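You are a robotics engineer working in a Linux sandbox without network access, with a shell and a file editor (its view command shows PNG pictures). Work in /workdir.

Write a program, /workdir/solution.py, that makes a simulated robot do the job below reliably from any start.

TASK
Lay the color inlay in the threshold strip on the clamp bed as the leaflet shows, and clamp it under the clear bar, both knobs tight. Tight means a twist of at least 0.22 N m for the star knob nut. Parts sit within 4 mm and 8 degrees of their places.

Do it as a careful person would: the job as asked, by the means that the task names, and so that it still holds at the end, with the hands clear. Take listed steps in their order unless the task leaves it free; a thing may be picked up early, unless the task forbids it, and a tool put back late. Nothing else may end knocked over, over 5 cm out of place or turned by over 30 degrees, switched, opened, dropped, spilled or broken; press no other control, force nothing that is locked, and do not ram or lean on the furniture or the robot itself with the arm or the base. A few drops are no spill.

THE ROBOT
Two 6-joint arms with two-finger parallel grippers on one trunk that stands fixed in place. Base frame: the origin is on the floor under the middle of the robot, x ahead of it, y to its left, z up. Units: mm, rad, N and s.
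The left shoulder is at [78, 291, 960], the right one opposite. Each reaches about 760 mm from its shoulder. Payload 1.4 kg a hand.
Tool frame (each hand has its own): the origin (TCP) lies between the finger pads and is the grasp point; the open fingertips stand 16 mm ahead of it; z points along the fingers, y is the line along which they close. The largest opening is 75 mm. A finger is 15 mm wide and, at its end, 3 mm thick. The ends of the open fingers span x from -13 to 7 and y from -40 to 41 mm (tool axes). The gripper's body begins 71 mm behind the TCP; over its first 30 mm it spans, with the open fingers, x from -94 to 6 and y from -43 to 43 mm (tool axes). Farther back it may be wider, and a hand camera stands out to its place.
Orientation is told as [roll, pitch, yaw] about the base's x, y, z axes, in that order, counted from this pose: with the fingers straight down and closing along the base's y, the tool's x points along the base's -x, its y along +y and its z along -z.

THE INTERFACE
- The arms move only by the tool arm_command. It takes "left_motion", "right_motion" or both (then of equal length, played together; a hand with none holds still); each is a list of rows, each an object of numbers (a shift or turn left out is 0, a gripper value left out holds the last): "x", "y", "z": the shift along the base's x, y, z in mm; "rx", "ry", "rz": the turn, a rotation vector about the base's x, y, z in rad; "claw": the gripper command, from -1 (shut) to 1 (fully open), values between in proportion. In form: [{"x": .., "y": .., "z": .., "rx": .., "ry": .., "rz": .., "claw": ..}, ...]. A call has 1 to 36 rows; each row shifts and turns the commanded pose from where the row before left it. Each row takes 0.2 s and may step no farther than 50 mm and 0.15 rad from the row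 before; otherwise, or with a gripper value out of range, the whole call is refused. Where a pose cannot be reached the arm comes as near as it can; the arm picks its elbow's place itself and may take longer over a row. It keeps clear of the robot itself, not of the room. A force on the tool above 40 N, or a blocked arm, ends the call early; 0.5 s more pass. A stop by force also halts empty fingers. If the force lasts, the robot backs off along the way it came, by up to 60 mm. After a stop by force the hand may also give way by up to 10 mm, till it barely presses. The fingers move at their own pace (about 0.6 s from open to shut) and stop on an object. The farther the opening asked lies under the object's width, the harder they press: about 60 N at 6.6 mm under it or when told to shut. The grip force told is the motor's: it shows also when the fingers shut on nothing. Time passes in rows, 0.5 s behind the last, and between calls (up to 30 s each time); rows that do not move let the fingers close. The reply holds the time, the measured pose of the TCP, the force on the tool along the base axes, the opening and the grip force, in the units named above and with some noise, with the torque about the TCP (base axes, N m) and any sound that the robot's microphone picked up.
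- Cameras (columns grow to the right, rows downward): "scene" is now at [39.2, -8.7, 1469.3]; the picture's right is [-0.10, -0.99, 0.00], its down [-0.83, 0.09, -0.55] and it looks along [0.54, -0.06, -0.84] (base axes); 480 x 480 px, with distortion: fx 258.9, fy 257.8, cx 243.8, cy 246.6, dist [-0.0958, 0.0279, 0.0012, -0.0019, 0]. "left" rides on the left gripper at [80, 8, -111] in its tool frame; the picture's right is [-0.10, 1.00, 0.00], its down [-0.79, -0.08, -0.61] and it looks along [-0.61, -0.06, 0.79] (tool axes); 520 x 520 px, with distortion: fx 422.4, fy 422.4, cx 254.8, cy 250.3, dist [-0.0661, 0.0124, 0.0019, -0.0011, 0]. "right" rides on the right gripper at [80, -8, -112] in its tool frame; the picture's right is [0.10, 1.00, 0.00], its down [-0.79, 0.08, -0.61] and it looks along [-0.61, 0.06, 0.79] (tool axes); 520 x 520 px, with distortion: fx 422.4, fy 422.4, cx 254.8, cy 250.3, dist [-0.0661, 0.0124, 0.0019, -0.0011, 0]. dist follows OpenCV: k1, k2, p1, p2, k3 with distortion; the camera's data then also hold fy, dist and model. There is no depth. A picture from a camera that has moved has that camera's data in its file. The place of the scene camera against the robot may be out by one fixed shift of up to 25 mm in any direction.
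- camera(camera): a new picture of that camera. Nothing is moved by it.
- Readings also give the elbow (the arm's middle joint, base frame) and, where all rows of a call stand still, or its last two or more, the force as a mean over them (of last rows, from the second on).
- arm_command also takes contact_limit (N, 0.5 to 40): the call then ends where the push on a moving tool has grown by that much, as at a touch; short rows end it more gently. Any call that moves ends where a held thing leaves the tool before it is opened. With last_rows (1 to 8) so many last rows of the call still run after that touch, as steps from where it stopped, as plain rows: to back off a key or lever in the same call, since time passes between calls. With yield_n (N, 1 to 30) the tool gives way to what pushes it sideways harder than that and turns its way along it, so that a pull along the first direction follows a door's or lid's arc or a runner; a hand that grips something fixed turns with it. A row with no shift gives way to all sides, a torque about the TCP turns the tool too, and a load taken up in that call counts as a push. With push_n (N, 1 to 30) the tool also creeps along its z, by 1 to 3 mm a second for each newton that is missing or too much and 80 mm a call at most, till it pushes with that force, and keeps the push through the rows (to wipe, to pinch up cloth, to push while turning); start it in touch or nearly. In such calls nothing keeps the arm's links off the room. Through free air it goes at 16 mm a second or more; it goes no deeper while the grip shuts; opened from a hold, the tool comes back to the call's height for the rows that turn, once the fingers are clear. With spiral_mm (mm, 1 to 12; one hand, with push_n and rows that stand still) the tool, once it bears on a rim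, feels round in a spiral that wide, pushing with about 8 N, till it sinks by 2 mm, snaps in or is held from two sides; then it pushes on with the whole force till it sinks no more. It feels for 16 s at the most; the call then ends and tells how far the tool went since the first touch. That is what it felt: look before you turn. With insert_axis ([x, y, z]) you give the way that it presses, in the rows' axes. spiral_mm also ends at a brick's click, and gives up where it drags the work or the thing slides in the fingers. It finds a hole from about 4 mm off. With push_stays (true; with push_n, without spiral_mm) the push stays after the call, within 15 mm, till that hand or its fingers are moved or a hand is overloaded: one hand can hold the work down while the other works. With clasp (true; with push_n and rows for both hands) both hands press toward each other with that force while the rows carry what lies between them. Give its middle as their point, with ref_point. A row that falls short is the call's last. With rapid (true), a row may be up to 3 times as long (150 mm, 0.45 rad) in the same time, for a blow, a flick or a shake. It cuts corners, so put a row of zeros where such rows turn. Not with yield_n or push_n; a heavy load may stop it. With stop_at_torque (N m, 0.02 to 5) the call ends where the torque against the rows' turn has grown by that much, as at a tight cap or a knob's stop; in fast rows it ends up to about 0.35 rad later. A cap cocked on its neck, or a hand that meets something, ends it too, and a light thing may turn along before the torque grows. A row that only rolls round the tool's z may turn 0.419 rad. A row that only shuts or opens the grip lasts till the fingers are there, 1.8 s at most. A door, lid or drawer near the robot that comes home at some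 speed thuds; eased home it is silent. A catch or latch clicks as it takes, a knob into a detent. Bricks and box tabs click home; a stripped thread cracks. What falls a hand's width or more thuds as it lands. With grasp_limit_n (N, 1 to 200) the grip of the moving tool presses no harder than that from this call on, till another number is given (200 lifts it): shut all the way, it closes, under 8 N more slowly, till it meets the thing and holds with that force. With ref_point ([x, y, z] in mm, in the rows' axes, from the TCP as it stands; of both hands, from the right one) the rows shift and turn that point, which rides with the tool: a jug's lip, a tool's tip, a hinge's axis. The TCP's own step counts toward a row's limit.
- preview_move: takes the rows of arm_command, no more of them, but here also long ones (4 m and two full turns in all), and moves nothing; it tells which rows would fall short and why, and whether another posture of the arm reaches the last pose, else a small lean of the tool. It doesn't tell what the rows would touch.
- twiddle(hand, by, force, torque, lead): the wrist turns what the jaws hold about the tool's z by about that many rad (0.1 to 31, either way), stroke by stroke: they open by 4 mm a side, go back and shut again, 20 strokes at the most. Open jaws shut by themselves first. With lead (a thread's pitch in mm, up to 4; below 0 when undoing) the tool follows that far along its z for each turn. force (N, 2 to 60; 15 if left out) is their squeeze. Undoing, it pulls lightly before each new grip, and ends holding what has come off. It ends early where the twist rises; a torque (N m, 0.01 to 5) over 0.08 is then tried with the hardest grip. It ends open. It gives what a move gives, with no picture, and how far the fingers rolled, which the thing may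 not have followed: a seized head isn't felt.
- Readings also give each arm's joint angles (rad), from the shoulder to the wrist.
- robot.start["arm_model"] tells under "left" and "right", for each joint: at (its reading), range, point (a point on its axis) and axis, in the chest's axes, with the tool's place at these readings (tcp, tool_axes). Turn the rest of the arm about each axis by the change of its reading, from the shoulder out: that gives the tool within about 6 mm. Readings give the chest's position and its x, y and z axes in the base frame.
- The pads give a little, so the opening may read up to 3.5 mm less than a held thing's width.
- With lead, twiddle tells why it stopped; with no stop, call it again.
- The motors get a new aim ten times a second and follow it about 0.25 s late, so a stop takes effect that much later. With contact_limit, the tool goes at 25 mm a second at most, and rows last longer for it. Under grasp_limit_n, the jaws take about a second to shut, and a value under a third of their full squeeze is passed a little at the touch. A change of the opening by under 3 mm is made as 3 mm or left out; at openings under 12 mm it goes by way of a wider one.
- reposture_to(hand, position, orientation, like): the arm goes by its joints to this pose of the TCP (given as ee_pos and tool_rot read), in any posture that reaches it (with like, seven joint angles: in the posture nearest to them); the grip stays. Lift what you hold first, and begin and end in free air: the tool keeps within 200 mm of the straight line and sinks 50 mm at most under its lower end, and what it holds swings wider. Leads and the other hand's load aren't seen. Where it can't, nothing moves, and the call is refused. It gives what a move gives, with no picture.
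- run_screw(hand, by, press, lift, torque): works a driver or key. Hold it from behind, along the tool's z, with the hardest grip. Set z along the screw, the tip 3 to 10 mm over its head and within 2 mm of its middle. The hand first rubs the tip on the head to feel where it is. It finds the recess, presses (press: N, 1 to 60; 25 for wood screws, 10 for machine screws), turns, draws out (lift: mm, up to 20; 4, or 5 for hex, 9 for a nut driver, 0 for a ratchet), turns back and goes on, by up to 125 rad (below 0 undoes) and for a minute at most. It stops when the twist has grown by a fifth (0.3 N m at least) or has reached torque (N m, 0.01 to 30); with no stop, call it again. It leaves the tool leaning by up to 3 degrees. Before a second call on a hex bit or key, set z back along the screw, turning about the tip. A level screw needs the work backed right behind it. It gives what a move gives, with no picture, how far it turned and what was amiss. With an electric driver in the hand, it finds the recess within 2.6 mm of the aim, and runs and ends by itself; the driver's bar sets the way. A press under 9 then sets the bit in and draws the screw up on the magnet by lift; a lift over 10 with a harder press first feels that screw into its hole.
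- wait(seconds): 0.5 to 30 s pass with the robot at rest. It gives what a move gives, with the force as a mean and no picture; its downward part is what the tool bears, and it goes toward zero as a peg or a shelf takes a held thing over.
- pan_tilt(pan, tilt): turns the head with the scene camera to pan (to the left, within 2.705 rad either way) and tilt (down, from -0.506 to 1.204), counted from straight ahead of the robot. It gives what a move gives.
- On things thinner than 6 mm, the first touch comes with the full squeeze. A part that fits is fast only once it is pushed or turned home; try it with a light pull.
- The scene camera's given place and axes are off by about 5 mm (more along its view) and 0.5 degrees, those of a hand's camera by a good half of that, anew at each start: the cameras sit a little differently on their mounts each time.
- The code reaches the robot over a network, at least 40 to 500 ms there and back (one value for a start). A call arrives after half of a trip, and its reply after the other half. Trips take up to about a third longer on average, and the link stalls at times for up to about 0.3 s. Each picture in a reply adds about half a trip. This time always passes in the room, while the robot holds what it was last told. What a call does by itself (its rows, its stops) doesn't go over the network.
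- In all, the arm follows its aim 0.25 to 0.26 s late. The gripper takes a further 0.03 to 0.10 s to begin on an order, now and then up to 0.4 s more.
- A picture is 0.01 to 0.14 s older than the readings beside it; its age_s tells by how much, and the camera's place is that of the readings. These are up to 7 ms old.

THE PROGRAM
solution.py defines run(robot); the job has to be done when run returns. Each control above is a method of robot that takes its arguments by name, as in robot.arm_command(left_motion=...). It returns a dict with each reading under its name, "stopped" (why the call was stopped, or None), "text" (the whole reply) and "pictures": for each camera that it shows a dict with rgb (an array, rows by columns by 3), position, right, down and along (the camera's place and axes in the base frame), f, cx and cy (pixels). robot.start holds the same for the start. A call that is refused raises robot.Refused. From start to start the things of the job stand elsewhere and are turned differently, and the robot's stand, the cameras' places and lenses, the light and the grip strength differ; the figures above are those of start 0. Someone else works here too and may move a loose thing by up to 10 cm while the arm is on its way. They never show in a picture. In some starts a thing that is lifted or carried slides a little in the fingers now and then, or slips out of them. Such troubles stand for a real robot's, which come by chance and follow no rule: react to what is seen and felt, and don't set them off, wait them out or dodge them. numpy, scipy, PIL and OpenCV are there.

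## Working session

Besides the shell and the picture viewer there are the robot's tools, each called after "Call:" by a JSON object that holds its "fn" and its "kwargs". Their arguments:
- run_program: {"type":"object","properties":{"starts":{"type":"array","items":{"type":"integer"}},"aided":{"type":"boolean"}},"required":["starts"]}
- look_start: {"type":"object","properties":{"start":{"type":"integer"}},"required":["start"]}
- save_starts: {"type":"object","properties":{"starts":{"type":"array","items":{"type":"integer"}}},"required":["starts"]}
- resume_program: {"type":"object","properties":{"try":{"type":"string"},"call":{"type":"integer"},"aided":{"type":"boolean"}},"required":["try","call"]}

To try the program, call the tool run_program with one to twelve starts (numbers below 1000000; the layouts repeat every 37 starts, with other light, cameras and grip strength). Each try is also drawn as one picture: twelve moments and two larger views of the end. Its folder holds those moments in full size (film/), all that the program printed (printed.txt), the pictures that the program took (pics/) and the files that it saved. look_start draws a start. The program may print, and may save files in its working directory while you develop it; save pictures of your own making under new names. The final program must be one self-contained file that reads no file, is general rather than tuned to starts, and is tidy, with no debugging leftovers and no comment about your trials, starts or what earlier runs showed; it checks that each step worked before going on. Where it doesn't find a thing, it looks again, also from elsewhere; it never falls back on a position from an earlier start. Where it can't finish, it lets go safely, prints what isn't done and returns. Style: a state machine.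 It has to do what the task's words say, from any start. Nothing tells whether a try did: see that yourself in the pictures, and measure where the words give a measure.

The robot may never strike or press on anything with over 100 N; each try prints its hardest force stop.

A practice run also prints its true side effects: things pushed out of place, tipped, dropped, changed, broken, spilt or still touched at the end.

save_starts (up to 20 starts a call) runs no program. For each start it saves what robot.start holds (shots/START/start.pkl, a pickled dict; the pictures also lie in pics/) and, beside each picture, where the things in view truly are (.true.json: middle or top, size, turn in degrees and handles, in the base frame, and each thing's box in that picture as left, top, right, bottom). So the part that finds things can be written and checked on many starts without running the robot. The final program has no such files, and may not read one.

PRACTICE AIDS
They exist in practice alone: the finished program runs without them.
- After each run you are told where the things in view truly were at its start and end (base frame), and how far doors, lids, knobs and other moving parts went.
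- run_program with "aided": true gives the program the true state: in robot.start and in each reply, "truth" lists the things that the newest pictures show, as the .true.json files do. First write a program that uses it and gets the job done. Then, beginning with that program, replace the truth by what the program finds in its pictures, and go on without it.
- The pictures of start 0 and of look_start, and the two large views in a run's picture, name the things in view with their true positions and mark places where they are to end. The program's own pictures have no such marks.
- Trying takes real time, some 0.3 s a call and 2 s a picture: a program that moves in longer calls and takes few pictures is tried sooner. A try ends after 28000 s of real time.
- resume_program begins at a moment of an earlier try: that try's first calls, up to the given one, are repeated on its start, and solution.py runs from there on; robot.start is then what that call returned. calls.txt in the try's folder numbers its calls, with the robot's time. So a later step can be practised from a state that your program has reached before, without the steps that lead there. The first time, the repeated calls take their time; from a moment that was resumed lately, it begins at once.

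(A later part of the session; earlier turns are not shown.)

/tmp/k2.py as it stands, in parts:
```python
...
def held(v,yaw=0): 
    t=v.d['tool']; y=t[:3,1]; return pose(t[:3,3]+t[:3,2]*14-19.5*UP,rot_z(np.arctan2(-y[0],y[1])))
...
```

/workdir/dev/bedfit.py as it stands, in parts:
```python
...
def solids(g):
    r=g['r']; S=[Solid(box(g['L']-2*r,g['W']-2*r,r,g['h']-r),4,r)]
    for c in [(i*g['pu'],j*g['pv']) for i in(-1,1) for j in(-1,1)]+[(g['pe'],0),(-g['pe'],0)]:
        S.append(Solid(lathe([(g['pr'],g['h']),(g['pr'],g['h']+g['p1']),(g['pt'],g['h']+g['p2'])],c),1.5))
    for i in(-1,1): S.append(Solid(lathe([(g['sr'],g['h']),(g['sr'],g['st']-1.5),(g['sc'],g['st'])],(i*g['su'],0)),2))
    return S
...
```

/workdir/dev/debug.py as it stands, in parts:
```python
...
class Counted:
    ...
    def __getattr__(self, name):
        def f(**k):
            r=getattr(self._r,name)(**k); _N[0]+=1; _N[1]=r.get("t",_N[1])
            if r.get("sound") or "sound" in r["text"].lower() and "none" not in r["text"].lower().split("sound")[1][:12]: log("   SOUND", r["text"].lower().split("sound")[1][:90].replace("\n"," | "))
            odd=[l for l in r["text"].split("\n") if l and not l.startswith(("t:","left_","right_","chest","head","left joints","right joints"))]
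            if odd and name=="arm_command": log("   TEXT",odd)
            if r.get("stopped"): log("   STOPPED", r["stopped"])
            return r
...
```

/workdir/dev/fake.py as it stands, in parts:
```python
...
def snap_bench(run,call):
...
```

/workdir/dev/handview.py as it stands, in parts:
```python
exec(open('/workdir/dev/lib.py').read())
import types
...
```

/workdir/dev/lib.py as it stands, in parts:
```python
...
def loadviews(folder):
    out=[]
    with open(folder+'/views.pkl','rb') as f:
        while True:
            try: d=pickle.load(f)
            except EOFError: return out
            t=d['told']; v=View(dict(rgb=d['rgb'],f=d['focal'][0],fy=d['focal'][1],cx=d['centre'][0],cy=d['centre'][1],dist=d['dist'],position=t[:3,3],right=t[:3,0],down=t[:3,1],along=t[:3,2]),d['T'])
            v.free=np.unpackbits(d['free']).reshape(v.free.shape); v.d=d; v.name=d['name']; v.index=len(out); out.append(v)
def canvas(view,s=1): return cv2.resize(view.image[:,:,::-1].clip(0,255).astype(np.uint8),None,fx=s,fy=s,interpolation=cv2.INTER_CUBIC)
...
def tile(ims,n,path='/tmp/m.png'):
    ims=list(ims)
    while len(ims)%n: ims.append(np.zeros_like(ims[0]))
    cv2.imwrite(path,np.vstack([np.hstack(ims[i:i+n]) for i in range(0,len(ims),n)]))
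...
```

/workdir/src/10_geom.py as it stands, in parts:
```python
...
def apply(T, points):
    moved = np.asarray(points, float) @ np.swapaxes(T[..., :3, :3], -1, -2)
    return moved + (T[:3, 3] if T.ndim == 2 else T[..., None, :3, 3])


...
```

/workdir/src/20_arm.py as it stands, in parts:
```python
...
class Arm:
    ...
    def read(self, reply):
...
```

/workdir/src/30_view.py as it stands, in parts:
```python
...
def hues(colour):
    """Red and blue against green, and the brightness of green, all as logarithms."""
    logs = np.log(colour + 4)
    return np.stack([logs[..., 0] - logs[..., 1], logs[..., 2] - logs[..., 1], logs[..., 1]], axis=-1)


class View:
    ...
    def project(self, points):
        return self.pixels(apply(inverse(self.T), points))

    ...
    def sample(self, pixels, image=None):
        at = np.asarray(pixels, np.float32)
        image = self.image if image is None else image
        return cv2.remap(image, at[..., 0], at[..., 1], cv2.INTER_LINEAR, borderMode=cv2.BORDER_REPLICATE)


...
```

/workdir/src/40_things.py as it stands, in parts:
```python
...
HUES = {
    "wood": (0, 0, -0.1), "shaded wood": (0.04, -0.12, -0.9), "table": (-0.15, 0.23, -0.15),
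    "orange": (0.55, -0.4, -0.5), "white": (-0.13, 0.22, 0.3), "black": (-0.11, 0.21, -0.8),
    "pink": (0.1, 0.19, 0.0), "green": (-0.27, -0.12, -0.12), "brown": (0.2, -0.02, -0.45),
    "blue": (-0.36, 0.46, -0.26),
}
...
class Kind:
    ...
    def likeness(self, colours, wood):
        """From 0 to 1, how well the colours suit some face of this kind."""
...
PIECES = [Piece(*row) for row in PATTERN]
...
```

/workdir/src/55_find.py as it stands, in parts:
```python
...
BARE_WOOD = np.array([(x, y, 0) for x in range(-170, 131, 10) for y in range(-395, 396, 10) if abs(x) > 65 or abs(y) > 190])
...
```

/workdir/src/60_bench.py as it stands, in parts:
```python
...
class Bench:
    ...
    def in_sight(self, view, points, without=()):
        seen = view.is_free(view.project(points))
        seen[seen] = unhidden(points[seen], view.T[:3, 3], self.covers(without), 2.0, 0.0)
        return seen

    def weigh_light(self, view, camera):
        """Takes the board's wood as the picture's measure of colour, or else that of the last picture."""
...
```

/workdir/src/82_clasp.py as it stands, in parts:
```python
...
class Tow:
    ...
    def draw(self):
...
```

```bash
cd /workdir && sed -i 's/"left joints","right joints"))\]/"left joints","right joints","stops so far","stopped in"))]/' dev/debug.py; sed -n '327,575p' runs/033_start1/dbg.txt | grep -v '^     move\|TEXT' | cut -c1-160
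```

```text
STATE CHOOSE ('brown piece', 0) call 281 t=585
STATE FIND ('brown piece', 1) call 281 t=585
STATE TAKE ('brown piece', 1) call 281 t=585
plan brown piece right 4.1 y-120 l30 r0 [  81.8 -329.4   23.8] 48.35
look 56 right (1.0, 27) at [  83.3 -327.6   73.8] moved [ 0.5  0.1  0.2 -0.  -0.   0. ]
  found brown piece 21.47 0.96 [  98.  -244.     6.1] -134.12 0.01
plan brown piece right 4.58 y-122 l24 r0 [  96.9 -245.8   24. ] 48.35
look 57 right (0.88, 30) at [  94.2 -248.7   66.7] moved [ 0.4 -1.4  0.5  0.  -0.1 -0. ]
  found brown piece 15.36 0.92 [  97.2 -244.5    6. ] -133.94 0.0
plan brown piece right 4.47 y-122 l24 r0 [  96.1 -246.3   24. ] 48.35
     press [-0.8  0.2 -2.6  0.1  0.1  0.1]
     press [ 0.3 -0.3  0.3  0.2  0.2 -0.1]
  at grip [ 1.1 -0.1  1.   0.2  0.2 -0.1]
  closed 29.2 [ 1.5 -0.4  0.9  0.2 -0.  -0. ]
look 58 right (1.0, 36) at [  97.1 -246.    51.6] moved [-0.2 -0.2  0.3  0.   0.   0. ]
  held 0.96 26 moved [3.2 1.6 1.2 0.5 0.3 0.5] opening 29.2
STATE SHIFT ('brown piece', 1) call 296 t=623
stage 0.53 y-90 l24 r1 [-122.5 -184.9   24.7] 0.0
look 59 right (0.9, 57) at [-120.3 -185.6   54.6] moved [-1.1 -0.4  1.3  0.1  0.1 -0. ]
     press [-2.1 -0.7  1.4 -0.3  0.5  0.3]
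look 60 right (0.81, 61) at [-124.5 -185.1   65.5] moved [-0.6  0.3 -0.1 -0.   0.1  0.1]
  found brown piece 13.35 0.86 [-124.8 -180.3    6.1] -90.22 0.0
STATE FIND ('brown piece', 1) call 306 t=639
STATE TAKE ('brown piece', 1) call 306 t=639
plan brown piece right 0.37 y90 l12 r0 [-124.8 -182.3   23.8] 41.6
look 61 right (0.96, 44) at [-126.1 -180.7   70.3] moved [-0.1  0.2  0.4  0.   0.   0.1]
  found brown piece 17.6 0.98 [-124.8 -180.2    6.1] -89.76 0.02
plan brown piece right 0.39 y90 l12 r0 [-124.8 -182.2   23.8] 41.6
     press [-0.5 -0.1 -0.1 -0.   0.1  0.1]
  at grip [-1.  -0.3 -0.7 -0.   0.1  0.1]
  closed 29.6 [-1.1 -0.6 -0.7 -0.1  0.1  0.1]
look 62 right (0.96, 52) at [-125.5 -182.3   53.2] moved [-0.3  0.2 -0.2 -0.   0.   0.1]
  held 0.97 34 moved [ 0.2  1.  -0.1 -0.1  1.9  0.1] opening 29.6
STATE LAY ('brown piece', 1) call 316 t=660
  gap 6.0 1.75 9.38
look 63 right (1.0, 54) at [ -0.3 -28.5  68.1] moved [ 1.  -0.6 -0.4 -0.  -0.1 -0.1]
  inlay 0.75 135 [-0.7 -0.1  0.2  0.  -0.   0. ]
  held 0.09 3 moved [-2.1 -0.6 -0.5 -0.3  0.2  0.9] opening 29.6
SETBACK the brown piece does not sit in the hand as it should
STATE RECOVER ('brown piece', 1) call 320 t=676
     press [-0.1 -1.3 -3.4 -0.   0.1  0. ]
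stage 0.39 y-90 l10 r0 [-121.9 -176.8   22.9] 0.0
look 64 right (0.94, 46) at [-121.7 -175.8   51.8] moved [-0.4  0.1  1.1  0.   0.  -0. ]
     press [-0.  -0.5  1.7  0.2  0.1  0.1]
look 65 right (0.94, 47) at [-121.7 -177.    64.1] moved [-0.3 -0.1  0.5  0.   0.  -0. ]
  found brown piece 16.88 0.96 [-121.6 -180.6    6.1] 90.41 0.01
STATE CHOOSE ('brown piece', 1) call 333 t=698
STATE FIND ('brown piece', 1) call 333 t=698
STATE TAKE ('brown piece', 1) call 333 t=698
plan brown piece right 0.37 y-90 l12 r0 [-121.6 -178.6   23.9] 41.6
look 66 right (0.91, 51) at [-123.5 -176.8   67.4] moved [-0.1  0.   0.4  0.   0.   0. ]
  found brown piece 16.49 0.95 [-121.6 -180.6    6.1] 90.04 0.01
plan brown piece right 0.39 y-90 l12 r0 [-121.6 -178.6   23.9] 41.6
     press [ 0.3 -0.1  0.7  0.  -0.2  0. ]
  at grip [ 0.3 -0.1  0.9  0.  -0.2  0. ]
  closed 29.6 [ 0.1 -0.1  0.8  0.  -0.2 -0. ]
look 67 right (0.92, 45) at [-121.6 -178.8   54.5] moved [ 0.  -0.3  0.5  0.  -0.  -0. ]
  held 0.94 33 moved [ 0.6  0.2 -0.2 -0.1  0.5 -0.5] opening 29.6
STATE LAY ('brown piece', 1) call 343 t=713
  gap 7.0 2.75 8.47
look 68 right (1.0, 55) at [  0.4 -28.3  71.1] moved [ 0.2 -0.1  0.1  0.  -0.  -0. ]
  inlay 0.78 138 [-0.7 -0.7  0.3 -0.  -0.   0. ]
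  held 0.94 33 moved [ 0.2  0.1 -0.1  0.   0.8 -0.3] opening 29.6
     press [-0.6 -0.6  0.5 -0.3 -0.  -0. ]
     press [-0.8  0.4 -1.3  0.  -0.1  0.2]
     press [-0.9  1.3 -1.  -0.7 -0.5  0.4]
     press [ 0.3 -0.9 -1.2 -0.6 -0.4  0.1]
STATE CHECK ('brown piece', 1) call 357 t=739
look 69 right (1.0, 143) at [ -0.7 -34.3  92.6] moved [ 0.1 -0.   0.2 -0.  -0.   0. ]
  inlay 0.89 232 [-0.6 -1.   0.2  0.   0.  -0.1]
  lies 0.9 47 riding 0.92 48 False slide 3.58
STATE CHOOSE ('brown piece', 1) call 358 t=739
STATE FIND ('blue piece', 0) call 358 t=739
STATE TAKE ('blue piece', 0) call 358 t=739
plan blue piece left 2.71 y-80 l-30 r0 [-131.5  233.8   23.6] 41.6
look 70 left (0.95, 364) at [-130.5  239.    70.4] moved [ 0.1  1.2  0.9 -0.   0.   0.1]
  found blue piece 14.87 0.87 [-130.5  230.6    6.1] 100.85 0.01
plan blue piece left 2.73 y-79 l-30 r0 [-131.3  234.7   23.6] 41.6
     press [ 0.8 -0.2  0.7  0.  -0.1 -0.1]
  at grip [ 1.1 -0.4  1.2  0.  -0.1 -0.1]
  closed 29.2 [ 1.5 -0.3  1.3  0.  -0.1 -0.1]
look 71 left (0.94, 198) at [-129.3  233.6   54.3] moved [-0.2  0.6  0.   0.  -0.   0.1]
  held 1.0 39 moved [ 0.5  1.2 -1.1 -0.   0.3 -0. ] opening 29.2
STATE LAY ('blue piece', 0) call 369 t=762
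  gap 4.75 0.5 10.51
look 72 left (0.98, 172) at [ 0.1 10.5 69.9] moved [-0.5  0.3 -0.7  0.   0.2 -0.1]
  inlay 0.79 173 [-0.6 -0.1  0.4 -0.   0.   0. ]
  held 1.0 39 moved [ 0.3  0.2 -0.6 -0.2  0.2 -0.1] opening 29.2
     press [-2.4  0.9 -1.   0.2  0.5  0.1]
     press [-1.  -0.9 -1.1 -0.1  0.1 -0.1]
     press [-1.2 -2.  -0.8  0.3 -0.1 -0.3]
     press [-0.2  2.5 -1.2  0.4  0.2  0.1]
STATE CHECK ('blue piece', 0) call 385 t=792
look 73 left (0.99, 251) at [-0.2 17.5 92.7] moved [ 0.5  0.4 -0.1  0.   0.1  0. ]
  inlay 0.81 258 [-0.5 -0.4  0.4 -0.   0.  -0. ]
  lies 0.71 24 riding 0.77 27 False slide -1.85
STATE CHOOSE ('blue piece', 0) call 386 t=792
STATE FIND ('blue piece', 1) call 386 t=792
STATE TAKE ('blue piece', 1) call 386 t=792
plan blue piece right 2.82 y-72 l-24 r0 [ -86.9 -411.2   11.8] 41.6
look 74 right (1.0, 30) at [ -88.8 -412.2   60.9] moved [-0.1 -0.1  0.1 -0.   0.1  0. ]
  found blue piece 11.29 0.81 [ -84.6 -415.4   -5.9] 109.07 0.02
plan blue piece right 2.83 y-71 l-24 r0 [ -85.7 -412.4   11.9] 41.6
     press [ 0.5 -0.1  0.3  0.   0.1 -0.1]
  at grip [ 0.9 -0.4  0.5 -0.1  0.1  0.2]
  closed 29.2 [ 0.2 -0.4  0.5  0.   0.4  0.2]
look 75 right (1.0, 29) at [ -86.5 -412.3   42. ] moved [-0.1  0.1  0.   0.   0.1  0.1]
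  held 1.0 38 moved [-0.4  0.1 -0.7 -0.4 -1.  -0.8] opening 29.2
STATE LAY ('blue piece', 1) call 397 t=815
  gap 4.75 3.25 1.41
look 76 right (1.0, 171) at [ -0.2 -14.3  71.2] moved [ 0.1 -0.4  0.3  0.1  0.1  0. ]
  inlay 0.79 193 [-0.5 -2.4  0.2 -0.   0.  -0.1]
  held 1.0 36 moved [ 0.2 -0.  -0.3 -0.1  1.4  0.8] opening 29.2
     press [-1.9 -1.5 -0.7  0.1  0.3 -0.1]
     press [-0.5 -1.4 -0.5  0.1  0.1 -0.2]
     press [-0.8 -0.8  0.8 -0.6 -0.3  0.3]
STATE CHECK ('blue piece', 1) call 413 t=851
look 77 right (0.98, 264) at [ -0.3 -15.9  98.2] moved [ 0.4 -0.4 -0.1 -0.1  0.1 -0. ]
  inlay 0.72 245 [-0.5 -2.6  0.3  0.   0.  -0.1]
  lies 0.91 31 riding 0.89 31 False slide 0.45
STATE CHOOSE ('blue piece', 1) call 414 t=851
STATE INSPECT ('blue piece', 1) call 414 t=851
look 78 left (0.94, 247) at [ -1.5  61.1 138.7] moved [ 0.3 -0.8  0.  -0.2  0.2 -0. ]
  inlay 0.9 354 [-0.4 -1.7 -0.1  0.1 -0.   0.1]
  lies 1.0 37 riding 1.0 50 False slide -1.04
  inlay 0.91 369 [-0.4 -1.7 -0.   0.1 -0.   0.1]
  lies 0.82 31 riding 0.86 42 False slide -0.21
  inlay 0.88 349 [-0.4 -1.6 -0.   0.1  0.   0.1]
  lies 1.0 34 riding 0.89 40 False slide -1.36
  inlay 0.93 373 [-0.4 -1.6 -0.1  0.1 -0.   0.1]
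  lies 0.97 37 riding 0.97 36 False slide 0.07
  inlay 0.9 355 [-0.4 -1.6 -0.1  0.1 -0.   0.1]
  lies 0.94 34 riding 0.81 38 False slide -0.69
look 79 right (0.94, 251) at [ -6.  -59.  142.2] moved [ 0.7 -0.2  0.   0.2  0.6  0. ]
  inlay 0.93 316 [-0.9 -1.  -0.2  0.   0.   0. ]
  lies 1.0 27 riding 1.0 32 False slide 1.14
  inlay 0.93 310 [-0.8 -1.4  0.1  0.   0.  -0. ]
  lies 1.0 34 riding 0.91 30 False slide 1.45
  inlay 0.73 250 [-0.9 -2.9  0.   0.  -0.  -0. ]
  lies 0.97 37 riding 0.89 47 False slide 2.94
  inlay 0.65 222 [-0.9 -0.3 -0.1  0.   0.   0. ]
  lies 0.68 23 riding 0.62 28 False slide 3.42
  inlay 0.57 188 [-1.   0.2 -0.2  0.   0.   0.1]
  lies 0.0 0 riding 0.93 14 False slide 3.53
STATE CHOOSE None call 420 t=877
STATE FIND ('brown piece', 1) call 420 t=877
STATE TAKE ('brown piece', 1) call 420 t=877
plan brown piece right 3.33 y-91 l18 r6 [ -2.6 -37.9  55.4] 41.95
look 80 right (0.95, 121) at [-10.3 -36.4  98.7] moved [ 0.   0.5 -0.5 -0.   0.   0. ]
plan brown piece right 3.16 y-90 l18 r5 [ -3.1 -40.8  55.7] 41.96
     press [ 0.5  0.5  0.9 -0.1 -0.1 -0.1]
  at grip [ 1.1  0.8  0.8 -0.1 -0.4 -0.1]
  closed 0.0 [-3.6  2.5  3.8  0.7  0.6  0.6]
SETBACK the grip on the brown piece missed
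STATE RECOVER ('brown piece', 1) call 434 t=908
STATE CHOOSE ('brown piece', 1) call 436 t=910
STATE FIND ('brown piece', 1) call 436 t=910
STATE TAKE ('brown piece', 1) call 436 t=910
plan brown piece right 4.32 y90 l-18 r-5 [ -3.  -45.6  55.5] 41.96
look 81 right (0.96, 226) at [ -7.9 -47.3 104.3] moved [ 0.1 -0.5  0.3 -0.   0.1 -0.1]
plan brown piece right 4.57 y91 l-24 r-3 [ -0.2 -42.3  56. ] 41.96
     press [ 0.4  0.7  0.6  0.2 -0.  -0. ]
  at grip [ 0.6  0.7  1.   0.1  0.  -0. ]
  closed 29.2 [0.7 1.1 1.5 0.2 0.1 0. ]
look 82 right (0.99, 180) at [ -0.2 -41.6  84.6] moved [-0.4 -0.3  0.2  0.   0.1  0. ]
  held 0.76 31 moved [ 1.1 -0.5 -0.  -0.8 -3.2  2.3] opening 29.2
STATE LAY ('brown piece', 1) call 447 t=936
  gap 5.25 -1.5 4.84
look 83 right (0.96, 77) at [ 15.8 -32.9  65.9] moved [ 0.7 -0.1  1.9  0.1 -0.1 -0.1]
  inlay 0.34 79 [ 0.6  0.  -0.3  0.  -0.   0.5]
  held 0.59 22 moved [-2.   0.1  0.1 -0.2 -2.  -0.5] opening 29.6
   STOPPED stopped in row 4 (right hand): the force on the tool passed its limit at 41 N (the readings are from after the stop); the commanded pose is now the m
SETBACK a move was stopped in row 4 (right hand): the force on the tool passed its limit at 41 N (the readings are from after the stop); the commanded pose is n
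STATE RECOVER ('brown piece', 1) call 457 t=955
   STOPPED stopped in row 30 (right hand): the held thing left the tool; the commanded pose is now the measured one
SETBACK a move was stopped in row 30 (right hand): the held thing left the tool; the commanded pose is now the measured one
STATE RECOVER ('brown piece', 1) call 460 t=964
     press [ -0.5   0.1 -28.6   0.    1.9   0.3]
     press [-0.7 -0.3 -5.6  0.4  0.8  0.1]
STATE CHOOSE ('brown piece', 1) call 469 t=984
STATE FIND ('brown piece', 1) call 469 t=984
STATE TAKE ('brown piece', 1) call 469 t=984
SETBACK no grip on the brown piece is in reach
STATE RECOVER ('brown piece', 1) call 469 t=984
```

```bash
cd /workdir && sed -n '395,600p' runs/033_start11/dbg.txt | grep -v '^     move\|TEXT' | cut -c1-160
```

```text
     press [ 0.9 -3.8  1.4 -0.5  0.1 -0.4]
STATE CHECK ('brown piece', 1) call 347 t=716
look 66 right (0.95, 279) at [ -2.1 -43.3  95.9] moved [-0.2 -1.5 -0.1 -0.1  0.2 -0.2]
  inlay 0.89 286 [-0.3 -1.3  0.6  0.1  0.   0.1]
  lies 0.94 32 riding 0.77 27 False slide -1.12
STATE CHOOSE ('brown piece', 1) call 348 t=716
STATE FIND ('blue piece', 0) call 348 t=716
STATE TAKE ('blue piece', 0) call 348 t=716
plan blue piece left 0.26 y-29 l12 r0 [-121.3  241.2   23.8] 41.6
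look 67 left (1.0, 39) at [-124.5  243.9   72.9] moved [ 0.7  0.1  0.  -0.  -0.1  0. ]
  found blue piece 14.4 0.88 [-119.5  240.8    6. ] 149.89 0.01
plan blue piece left 0.28 y-30 l12 r0 [-121.2  241.8   23.8] 41.6
     press [-0.2  0.2  0.7  0.   0.1 -0. ]
  at grip [ 0.5 -0.   1.4 -0.   0.  -0.1]
  closed 29.4 [ 0.5 -0.1  1.4 -0.   0.  -0.1]
look 68 left (1.0, 26) at [-118.3  241.    54.4] moved [ 0.3 -0.  -0.1 -0.  -0.  -0. ]
  held 1.0 35 moved [-0.3  0.1  0.2 -0.4  1.3  0.2] opening 29.4
STATE LAY ('blue piece', 0) call 359 t=739
  gap 5.5 1.0 10.0
look 69 left (1.0, 80) at [-0.4  4.8 74.1] moved [ 0.3  0.1 -0.1  0.  -0.   0. ]
  inlay 0.92 168 [-0.6 -0.1  0.2  0.  -0.   0.2]
  held 0.97 34 moved [-0.1  0.   0.2 -0.2  0.1 -0.1] opening 29.4
     press [-2.3  1.1 -1.5  0.4  0.3  0. ]
     press [-1.  -0.5 -0.7  0.2 -0.1 -0.1]
     press [-1.1 -1.7 -1.5  0.7 -0.2 -0.2]
     press [-0.1  2.1 -1.1  1.  -0.   0.2]
STATE CHECK ('blue piece', 0) call 375 t=774
look 70 left (0.99, 148) at [-0.8 11.6 96.8] moved [ 0.1  0.7 -0.1  0.   0.   0.1]
  inlay 0.9 272 [-0.6  0.2  0.1  0.   0.   0. ]
  lies 0.9 47 riding 0.92 48 False slide -0.73
STATE CHOOSE ('blue piece', 0) call 376 t=774
STATE FIND ('blue piece', 1) call 376 t=774
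STATE TAKE ('blue piece', 1) call 376 t=774
plan blue piece right 4.51 y-26 l-42 r0 [  80.1 -198.    22.5] 41.6
look 71 right (1.0, 37) at [  80.9 -203.7   71. ] moved [ 0.4  0.2  0.1  0.1 -0.   0. ]
  found blue piece 13.25 0.83 [  86.9 -201.2    6.2] 154.35 0.02
plan blue piece right 4.51 y-26 l-42 r0 [  80.  -197.9   22.6] 41.6
     press [ 0.8  1.1  2.5  0.2 -0.3 -0.1]
     press [-0.3  0.5 -1.6 -0.1  0.2 -0.1]
  at grip [-0.2  0.8 -1.  -0.1  0.2  0. ]
  closed 29.4 [ 0.3  1.1 -0.9  0.  -0.  -0. ]
look 72 right (0.87, 54) at [  80.1 -197.2   50.5] moved [ 0.2 -0.5 -0.4  0.1  0.1  0. ]
  held 1.0 33 moved [-0.1  1.1 -1.2  0.2 -0.1  0.6] opening 29.4
STATE LAY ('blue piece', 1) call 388 t=802
  gap 2.75 0.5 2.05
look 73 right (0.98, 227) at [ -0.2 -19.2  66.2] moved [ 0.6 -0.6  0.2  0.   0.1 -0.1]
  inlay 0.81 180 [-0.5 -0.5  0.4 -0.1  0.   0. ]
  held 0.88 29 moved [ 0.1  0.1 -0.1 -0.2 -0.3 -0.2] opening 29.4
     press [-1.9 -1.7 -0.4 -0.5  0.5 -0.1]
     press [-0.8 -1.2 -0.1 -0.1  0.2 -0.1]
     press [-1.8  0.4 -0.5 -0.6 -0.1  0.2]
STATE CHECK ('blue piece', 1) call 401 t=832
look 74 right (0.89, 234) at [ -1.1 -20.3  92. ] moved [ 1.8 -1.5  0.2  0.  -0.  -0.2]
  inlay 0.84 256 [-0.6 -0.9  0.3 -0.1  0.  -0. ]
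  lies 0.59 20 riding 0.62 21 False slide 1.94
SETBACK the blue piece does not lie in its place
STATE RECOVER ('blue piece', 1) call 402 t=832
STATE CHOOSE ('blue piece', 1) call 409 t=841
STATE FIND ('blue piece', 1) call 409 t=841
STATE TAKE ('blue piece', 1) call 409 t=841
plan blue piece left 1.06 y90 l18 r-6 [-2.  -4.  54.5] 41.6
look 75 left (0.99, 148) at [ -6.4  -0.2 103.7] moved [ 0.5  0.6  0.   0.  -0.1 -0. ]
plan blue piece left 0.99 y89 l18 r-5 [-2.  -5.3 54.4] 41.6
     press [-0.   0.2  0.7  0.2 -0.1 -0. ]
  at grip [-0.4  0.   0.2  0.2 -0.1 -0. ]
  closed 29.4 [-0.5  0.   0.1  0.1 -0.2  0. ]
look 76 left (1.0, 86) at [-4.  -6.5 81.4] moved [ 0.2 -0.5 -0.5  0.  -0.  -0.1]
  held 0.42 15 moved [-1.   0.1 -0.   0.5 -0.6  0. ] opening 29.4
SETBACK the blue piece does not sit in the hand as it should
STATE RECOVER ('blue piece', 1) call 420 t=866
     press [-0.6 -0.1 -0.2 -0.1 -0.1 -0.1]
stage 0.6 y-150 l16 r0 [-125.1  -92.3   24.2] 0.0
look 77 left (1.0, 43) at [-125.   -93.1   53. ] moved [ 0.1  0.3  1.   0.  -0.   0. ]
     press [-1.5 -0.5  4.   0.2 -0.  -0.2]
look 78 left (1.0, 58) at [-126.2  -93.4   70.4] moved [ 0.4  0.4  0.8  0.  -0.   0.1]
  found blue piece 16.64 0.95 [-121.8  -89.9    6.1] 31.19 0.0
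STATE CHOOSE ('blue piece', 1) call 435 t=903
STATE FIND ('blue piece', 1) call 435 t=903
STATE TAKE ('blue piece', 1) call 435 t=903
plan blue piece left 0.44 y31 l6 r0 [-120.   -88.8   23.4] 41.6
look 79 left (0.99, 112) at [-121.6  -91.4   71.8] moved [-0.1 -0.2  0.5  0.   0.  -0. ]
  found blue piece 17.22 0.96 [-121.7  -89.9    6.1] 30.48 0.01
plan blue piece left 0.45 y30 l6 r0 [-119.8  -88.8   23.5] 41.6
     press [ 0.4 -0.1  1.  -0.1  0.   0.1]
  at grip [ 0.4  0.4  1.7 -0.   0.1  0.2]
  closed 29.4 [ 1.3 -0.2  1.7 -0.2 -0.2  0.2]
look 80 left (0.98, 99) at [-118.8  -88.4   51.6] moved [ 0.  -0.2 -0.   0.   0.  -0. ]
  held 1.0 40 moved [-0.2 -1.   0.1 -0.3  0.6 -0.5] opening 29.4
STATE LAY ('blue piece', 1) call 445 t=925
  gap 1.5 -0.5 1.97
look 81 left (1.0, 82) at [ -0.6 -10.   72.8] moved [ 0.3  0.2 -0.   0.  -0.1  0. ]
  inlay 0.88 175 [-0.6 -1.   0.  -0.  -0.  -0. ]
  held 0.9 36 moved [ 0.2  0.4  1.   0.1 -1.8  0.1] opening 29.4
     press [-1.3  0.7  2.   0.1  0.2 -0.2]
     press [-1.5 -1.   0.6 -0.3 -0.1 -0.2]
     press [-1.4 -0.3  0.1 -0.2 -0.1 -0.3]
STATE CHECK ('blue piece', 1) call 459 t=952
look 82 left (0.99, 157) at [-2.5 -8.7 98.1] moved [ 0.2  0.2  0.   0.  -0.  -0. ]
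  inlay 0.82 286 [-0.6 -0.7  0.  -0.1 -0.   0.1]
  lies 1.0 36 riding 0.97 38 False slide 0.74
STATE CHOOSE ('blue piece', 1) call 460 t=952
STATE INSPECT ('blue piece', 1) call 460 t=952
look 83 left (0.92, 224) at [ -2.4  68.4 132.6] moved [-0.1 -0.1 -0.  -0.   0.  -0. ]
  inlay 0.92 217 [-0.6 -0.5  0.1  0.  -0.   0.1]
  lies 1.0 33 riding 1.0 35 False slide 0.39
  inlay 0.99 233 [-0.5 -0.4  0.1  0.   0.   0.1]
  lies 1.0 34 riding 1.0 36 False slide 0.01
  inlay 0.96 229 [-0.5 -0.6  0.1  0.   0.   0.1]
  lies 0.94 32 riding 0.95 37 False slide -0.46
  inlay 0.88 219 [-0.5 -1.1  0.1  0.  -0.   0.1]
  lies 1.0 24 riding 1.0 27 False slide -0.27
look 84 left (1.0, 167) at [  0.5 -12.5 129.7] moved [-0.3 -0.3 -0.4  0.  -0.  -0.1]
  inlay 0.86 312 [-0.6 -1.   0.   0.   0.   0. ]
  lies 1.0 33 riding 1.0 37 False slide 1.5
  inlay 0.9 328 [-0.6 -1.  -0.   0.   0.  -0. ]
  lies 0.97 35 riding 0.92 33 False slide 0.97
  inlay 0.94 351 [-0.7 -0.9 -0.3  0.   0.   0. ]
  lies 1.0 26 riding 0.97 28 False slide 0.66
  inlay 0.73 271 [-1.  -0.5 -0.4  0.   0.  -0.1]
  lies 1.0 34 riding 0.86 36 False slide 0.28
  inlay 0.36 129 [-0.2  0.3 -0.   0.  -0.   0. ]
  lies 0.66 21 riding 0.72 29 False slide 0.76
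STATE CHOOSE None call 464 t=958
STATE FIND ('blue piece', 1) call 464 t=958
STATE TAKE ('blue piece', 1) call 464 t=958
plan blue piece left -0.3 y90 l30 r8 [  2.  -12.8  60.4] 44.53
look 85 left (0.99, 147) at [  6.6 -16.3 109.7] moved [-0.3 -0.8  0.2 -0.  -0.1 -0.1]
plan blue piece left -0.1 y88 l30 r10 [ 1.8 -9.5 60.6] 44.56
     press [ 0.7  0.7  0.8  0.  -0.  -0.1]
  at grip [ 0.8  1.   0.7  0.  -0.   0. ]
  closed 0.0 [ 0.3  1.1 -0.7 -0.1 -0.   0.1]
SETBACK the grip on the blue piece missed
STATE RECOVER ('blue piece', 1) call 480 t=987
STATE CHOOSE ('blue piece', 1) call 482 t=989
STATE FIND ('blue piece', 1) call 482 t=989
STATE TAKE ('blue piece', 1) call 482 t=989
plan blue piece left 0.58 y88 l42 r10 [  1.5 -22.8  61.3] 44.56
look 86 left (0.98, 173) at [  7.  -22.4 101.9] moved [ 0.8 -0.7 -0.4 -0.1  0.9 -0.1]
plan blue piece left 0.21 y89 l42 r9 [  3.6 -24.4  59.5] 44.54
     press [ 0.5  0.7  0.1 -0.2 -0.2  0.2]
  at grip [ 0.9  0.9 -0.4 -0.1 -0.3  0.1]
  closed 34.1 [ 3.7  0.7 -0.8 -0.2 -1.4  0.1]
look 87 left (0.97, 151) at [  7.  -23.   89.5] moved [-0.3 -0.  -0.5  0.1 -0.   0. ]
  held 0.0 0 moved [-0.  0.  0. -0. -0.  0.] opening 13.9
SETBACK the blue piece does not sit in the hand as it should
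STATE RECOVER ('blue piece', 1) call 492 t=1008
STATE CHOOSE ('blue piece', 1) call 499 t=1017
STATE FIND ('blue piece', 1) call 499 t=1017
look 88 left (0.96, 328) at [-52.2   7.7 212.3] moved [ 0.  -0.6 -0.   0.   0.  -0.1]
look 89 left (0.97, 293) at [-219.4    8.   247.8] moved [ 0.3  0.2 -0.5  0.1  0.   0. ]
look 90 right (0.99, 190) at [ -92.1 -262.6  245.4] moved [-0.  -0.3  0.4 -0.  -0.   0. ]
look 91 left (1.0, 170) at [-91.8 266.8 251.7] moved [-0.6  0.3  0.5  0.   0.   0. ]
look 92 right (1.0, 202) at [-193.7 -282.7  255.2] moved [ 0.1 -0.4  0.1 -0.1 -0.1  0. ]
look 93 left (0.87, 173) at [-228.1  285.9  251.4] moved [-0.2  0.4  0.5 -0.1  0.1  0. ]
look 94 right (1.0, 66) at [  35.  -235.2  212.7] moved [ 0.8  0.2  0.5  0.  -0.2  0. ]
look 95 left (1.0, 45) at [ 22.6 111.  194.6] moved [ 0.6  0.1  0.5 -0.  -0.1  0. ]
look 96 right (0.99, 87) at [ -38.5 -374.7  231.9] moved [ 0.2  0.2 -0.3  0.  -0.1 -0. ]
look 97 left (0.85, 234) at [-300.7   80.8  250.8] moved [ 0.2 -0.4 -0.2  0.   0.1 -0. ]
look 98 left (1.0, 43) at [-32.3 374.5 218.6] moved [-0.1  0.2 -0.1 -0.   0.   0. ]
look 99 right (0.99, 123) at [-156.6 -445.5  246.6] moved [-0.4 -1.7  0.2 -0.1  0.1 -0.1]
look 100 left (1.0, 57) at [-154.   441.3  251.3] moved [-0.3  0.3 -0.1  0.   0.   0.1]
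look 101 right (0.99, 124) at [-260.3 -452.5  255.5] moved [ 0.3 -0.9  0.4 -0.1 -0.2 -0.1]
look 102 right (0.97, 29) at [  26.9 -472.9  212.2] moved [ 0.4  0.   0.3 -0.  -0.1 -0. ]
look 103 left (0.9, 116) at [-302.6  487.9  251.3] moved [-0.7  1.8 -0.3  0.  -0.1  0.2]
look 104 left (0.99, 254) at [ 39.6  75.1 147.7] moved [-0.   0.1  0.2  0.  -0.   0. ]
look 105 left (0.98, 314) at [-128.1   23.9  168.3] moved [-0.  -0.2  0.1  0.   0.1 -0. ]
look 106 left (0.97, 260) at [ 40.  171.2 157.6] moved [-0.3 -0.4  0.1 -0.   0.   0.1]
```

```bash
cd /workdir && cat > /tmp/a.py <<'E'
exec(open('/workdir/dev/lib.py').read())
A=loadviews('runs/033_start1'); B=loadviews('runs/033_start11'); ims=[]
for v in (A[63],A[79],A[77],B[74],B[76],B[84]):
    im=canvas(v,2)[:560,170:870][::-1,::-1].copy(); cv2.putText(im,str(v.index),(5,30),0,1,(255,0,0),2)
    ims.append(im)
tile(ims,3)
E
python3 /tmp/a.py; cat src/30_view.py | sed -n '1,75p'
```

```text
# ----------------------------------------------------------------- pictures

TINT = np.array([-0.837, -0.546, 0.0])


def hues(colour):
    """Red and blue against green, and the brightness of green, all as logarithms."""
    logs = np.log(colour + 4)
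    return np.stack([logs[..., 0] - logs[..., 1], logs[..., 2] - logs[..., 1], logs[..., 1]], axis=-1)


class View:
    """One picture, with the pose of its camera and the pixels that the hand leaves free."""

    def __init__(self, picture, T=None):
        self.image = picture["rgb"].astype(np.float32)
        self.size = self.image.shape[1::-1]
        self.focal = np.array([picture["f"], picture.get("fy", picture["f"])], float)
        self.centre = np.array([picture["cx"], picture["cy"]], float)
        self.dist = np.array(picture.get("dist", np.zeros(5)), float)
        u, _, vt = np.linalg.svd(np.array([picture["right"], picture["down"], picture["along"]], float).T)
        self.told = pose(picture["position"], u @ vt)
        self.T = self.told if T is None else T
        self.free = np.ones(self.image.shape[:2], np.uint8)
        self.wood, self.untinted, self.glare = None, 0.0, 255.0

    def tint(self, colours):
        """The green that the clear bar adds to both wood and table; where red is overexposed, it is feigned."""
        return (hues(colours) @ TINT - self.untinted) * (colours[..., 0] < self.glare)

    def pixels(self, local):
        """Pixels of points in the camera's frame; those out of sight land far outside."""
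        depth = np.maximum(local[..., 2], 1e-3)
        x, y = np.clip(local[..., 0] / depth, -1.6, 1.6), np.clip(local[..., 1] / depth, -1.6, 1.6)
        k1, k2, p1, p2, k3 = self.dist
        r2 = x * x + y * y
        k = 1 + r2 * (k1 + r2 * (k2 + r2 * k3))
        bent = [x * k + 2 * p1 * x * y + p2 * (r2 + 2 * x * x), y * k + p1 * (r2 + 2 * y * y) + 2 * p2 * x * y]
        return np.stack(bent, axis=-1) * self.focal + self.centre

    def project(self, points):
        return self.pixels(apply(inverse(self.T), points))

    def rays(self, pixels):
        """Sight lines in the camera's frame, scaled to a depth of one."""
        K = np.array([[self.focal[0], 0, self.centre[0]], [0, self.focal[1], self.centre[1]], [0, 0, 1]])
        flat = cv2.undistortPoints(np.array(pixels, float).reshape(-1, 1, 2), K, self.dist).reshape(-1, 2)
        return np.c_[flat, np.ones(len(flat))]

    def on_level(self, pixels, z):
        d = self.rays(pixels) @ self.T[:3, :3].T
        return self.T[:3, 3] + d * ((z - self.T[2, 3]) / np.minimum(d[:, 2], -1e-3))[:, None]

    def is_free(self, pixels, border=4):
        u, v = np.moveaxis(np.rint(pixels).astype(int), -1, 0)
        inside = (u >= border) & (v >= border) & (u < self.size[0] - border) & (v < self.size[1] - border)
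        return inside & (self.free[v * inside, u * inside] > 0)

    def sample(self, pixels, image=None):
        at = np.asarray(pixels, np.float32)
        image = self.image if image is None else image
        return cv2.remap(image, at[..., 0], at[..., 1], cv2.INTER_LINEAR, borderMode=cv2.BORDER_REPLICATE)


def edge_points(solid, eye, creases=False):
    """The outline of a solid as seen from eye: points, tangents, outward directions, crease flags."""
    sight = unit(solid.points - eye)
    a, b = -(solid.face_a * sight).sum(1), -(solid.face_b * sight).sum(1)
    crease = np.minimum(a, b) > 0.15
    keep = ((a > 0) != (b > 0)) | (crease & creases)
    out = unit(np.cross(solid.tangents, sight))
    out *= np.where((out * (solid.face_a + solid.face_b)).sum(1) < 0, -1, 1)[:, None]
    points = solid.points + solid.fillet * out
    return points[keep], solid.tangents[keep], out[keep], crease[keep]
```

View /tmp/m.png

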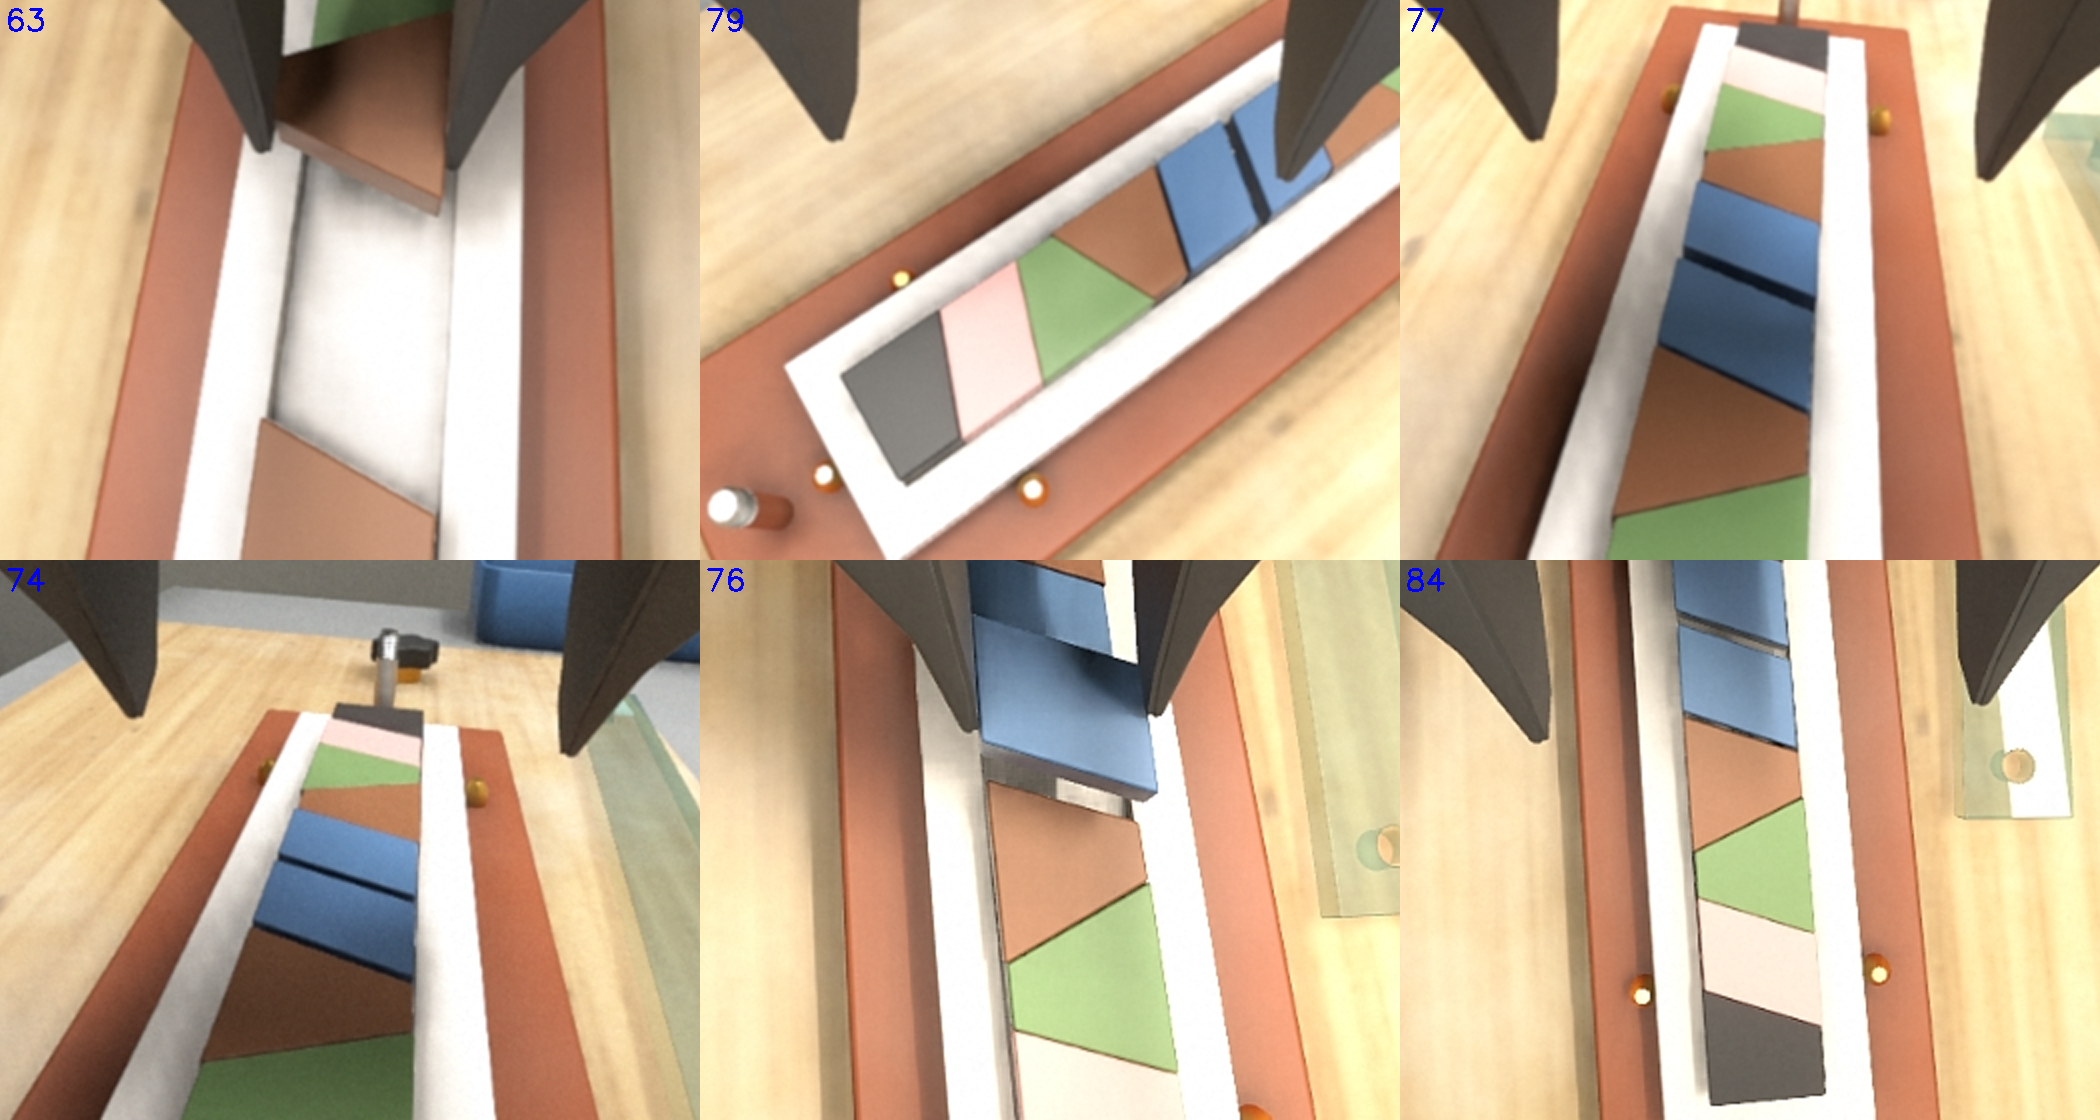

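```bash
cd /workdir && cat > /tmp/a.py <<'E'
exec(open('/workdir/dev/fake.py').read())
np.set_printoptions(precision=2)
for run,call,idx in (('033_start1',316,[61,62,63,64,68]),('033_start11',409,[73,74,75,76,77])):
    V=loadviews('runs/'+run); b=snap_bench(run,call)
    for i in idx:
        v=V[i]; b.weigh_light(v,v.name)
        px=v.project(BARE_WOOD[b.in_sight(v,BARE_WOOD)]); w=v.sample(px[None])[0] if len(px) else np.zeros((1,3))
        p=v.project(apply(v.d['tool'],(3,0,5.))[None]); c=v.sample(p[None])[0]
        print(i,len(px),'wood',v.wood,np.median(w,axis=0),'face',c,hues(c)-v.wood,[round(float(k.likeness(c,v.wood)[0]),2) for k in PIECES])
print(HUES)
E
python3 /tmp/a.py
```

```text
61 215 wood [ 0.12 -0.2   5.36] [236.52 208.29 169.38] face [[126.06 105.34  76.93]] [[ 0.05 -0.1  -0.66]] [0.0, 0.09, 0.0, 0.38, 0.0]
62 148 wood [ 0.11 -0.2   5.34] [229.27 203.62 165.67] face [[114.    82.4   64.81]] [[ 0.2  -0.03 -0.88]] [0.0, 0.99, 0.0, 1.0, 0.0]
63 144 wood [ 0.13 -0.23  5.32] [229.7  200.44 157.18] face [[129.22  89.43  68.62]] [[ 0.23 -0.03 -0.78]] [0.0, 1.0, 0.0, 1.0, 0.0]
64 171 wood [ 0.11 -0.21  5.42] [246.1  221.22 175.78] face [[140.34  97.47  74.15]] [[ 0.25 -0.05 -0.8 ]] [0.0, 1.0, 0.0, 1.0, 0.0]
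68 148 wood [ 0.12 -0.22  5.38] [241.91 212.   166.29] face [[131.66  92.47  71.19]] [[ 0.22 -0.03 -0.81]] [0.0, 1.0, 0.0, 1.0, 0.0]
73 429 wood [ 0.13 -0.26  5.3 ] [225.37 196.79 149.54] face [[ 69.74  85.55 106.24]] [[-0.33  0.47 -0.81]] [0.0, 0.0, 0.0, 0.0, 1.0]
74 588 wood [ 0.13 -0.26  5.36] [237.74 207.67 159.62] face [[234.9  200.43 150.27]] [[ 0.02 -0.02 -0.03]] [0.0, 0.12, 0.0, 0.37, 0.0]
75 149 wood [ 0.11 -0.26  5.43] [251.57 224.44 170.16] face [[58.46 75.41 92.28]] [[-0.35  0.45 -1.06]] [0.0, 0.0, 0.0, 0.0, 1.0]
76 158 wood [ 0.07 -0.28  5.49] [253.91 237.61 174.5 ] face [[ 89.06 108.16 130.88]] [[-0.26  0.46 -0.77]] [0.02, 0.0, 0.0, 0.0, 0.91]
77 224 wood [ 0.11 -0.23  5.38] [239.92 212.75 167.42] face [[111.26 137.26 160.85]] [[-0.31  0.39 -0.43]] [0.03, 0.0, 0.0, 0.0, 1.0]
{'wood': (0, 0, -0.1), 'shaded wood': (0.04, -0.12, -0.9), 'table': (-0.15, 0.23, -0.15), 'orange': (0.55, -0.4, -0.5), 'white': (-0.13, 0.22, 0.3), 'black': (-0.11, 0.21, -0.8), 'pink': (0.1, 0.19, 0.0), 'green': (-0.27, -0.12, -0.12), 'brown': (0.2, -0.02, -0.45), 'blue': (-0.36, 0.46, -0.26)}
```

```bash
cd /workdir && cat > /tmp/a.py <<'E'
exec(open('/workdir/dev/fake.py').read())
ims=[]
for run,call,idx in (('033_start1',316,[62,63]),('033_start1',343,[68]),('033_start11',420,[76])):
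    V=loadviews('runs/'+run); b=snap_bench(run,call); arm=[a for a in b.arms if a.held][0]
    for i in idx:
        v=V[i]; im=canvas(v,3); T=v.d['tool']@arm.in_hand
        draw(im,v,arm.held.kind.solids[0],T,3,(0,255,0),True)
        print(i,v.d['opening'],arm.in_hand[:3,3])
        ims.append(im[300:1000,450:1050][::-1,::-1].copy())
tile(ims,4)
E
python3 /tmp/a.py
```

```text
62 29.6 [-7.2 -0.1 21.9]
63 29.6 [-7.2 -0.1 21.9]
68 29.6 [-6.4  0.  23.5]
76 29.4 [-3.  -0.4 24.3]
```

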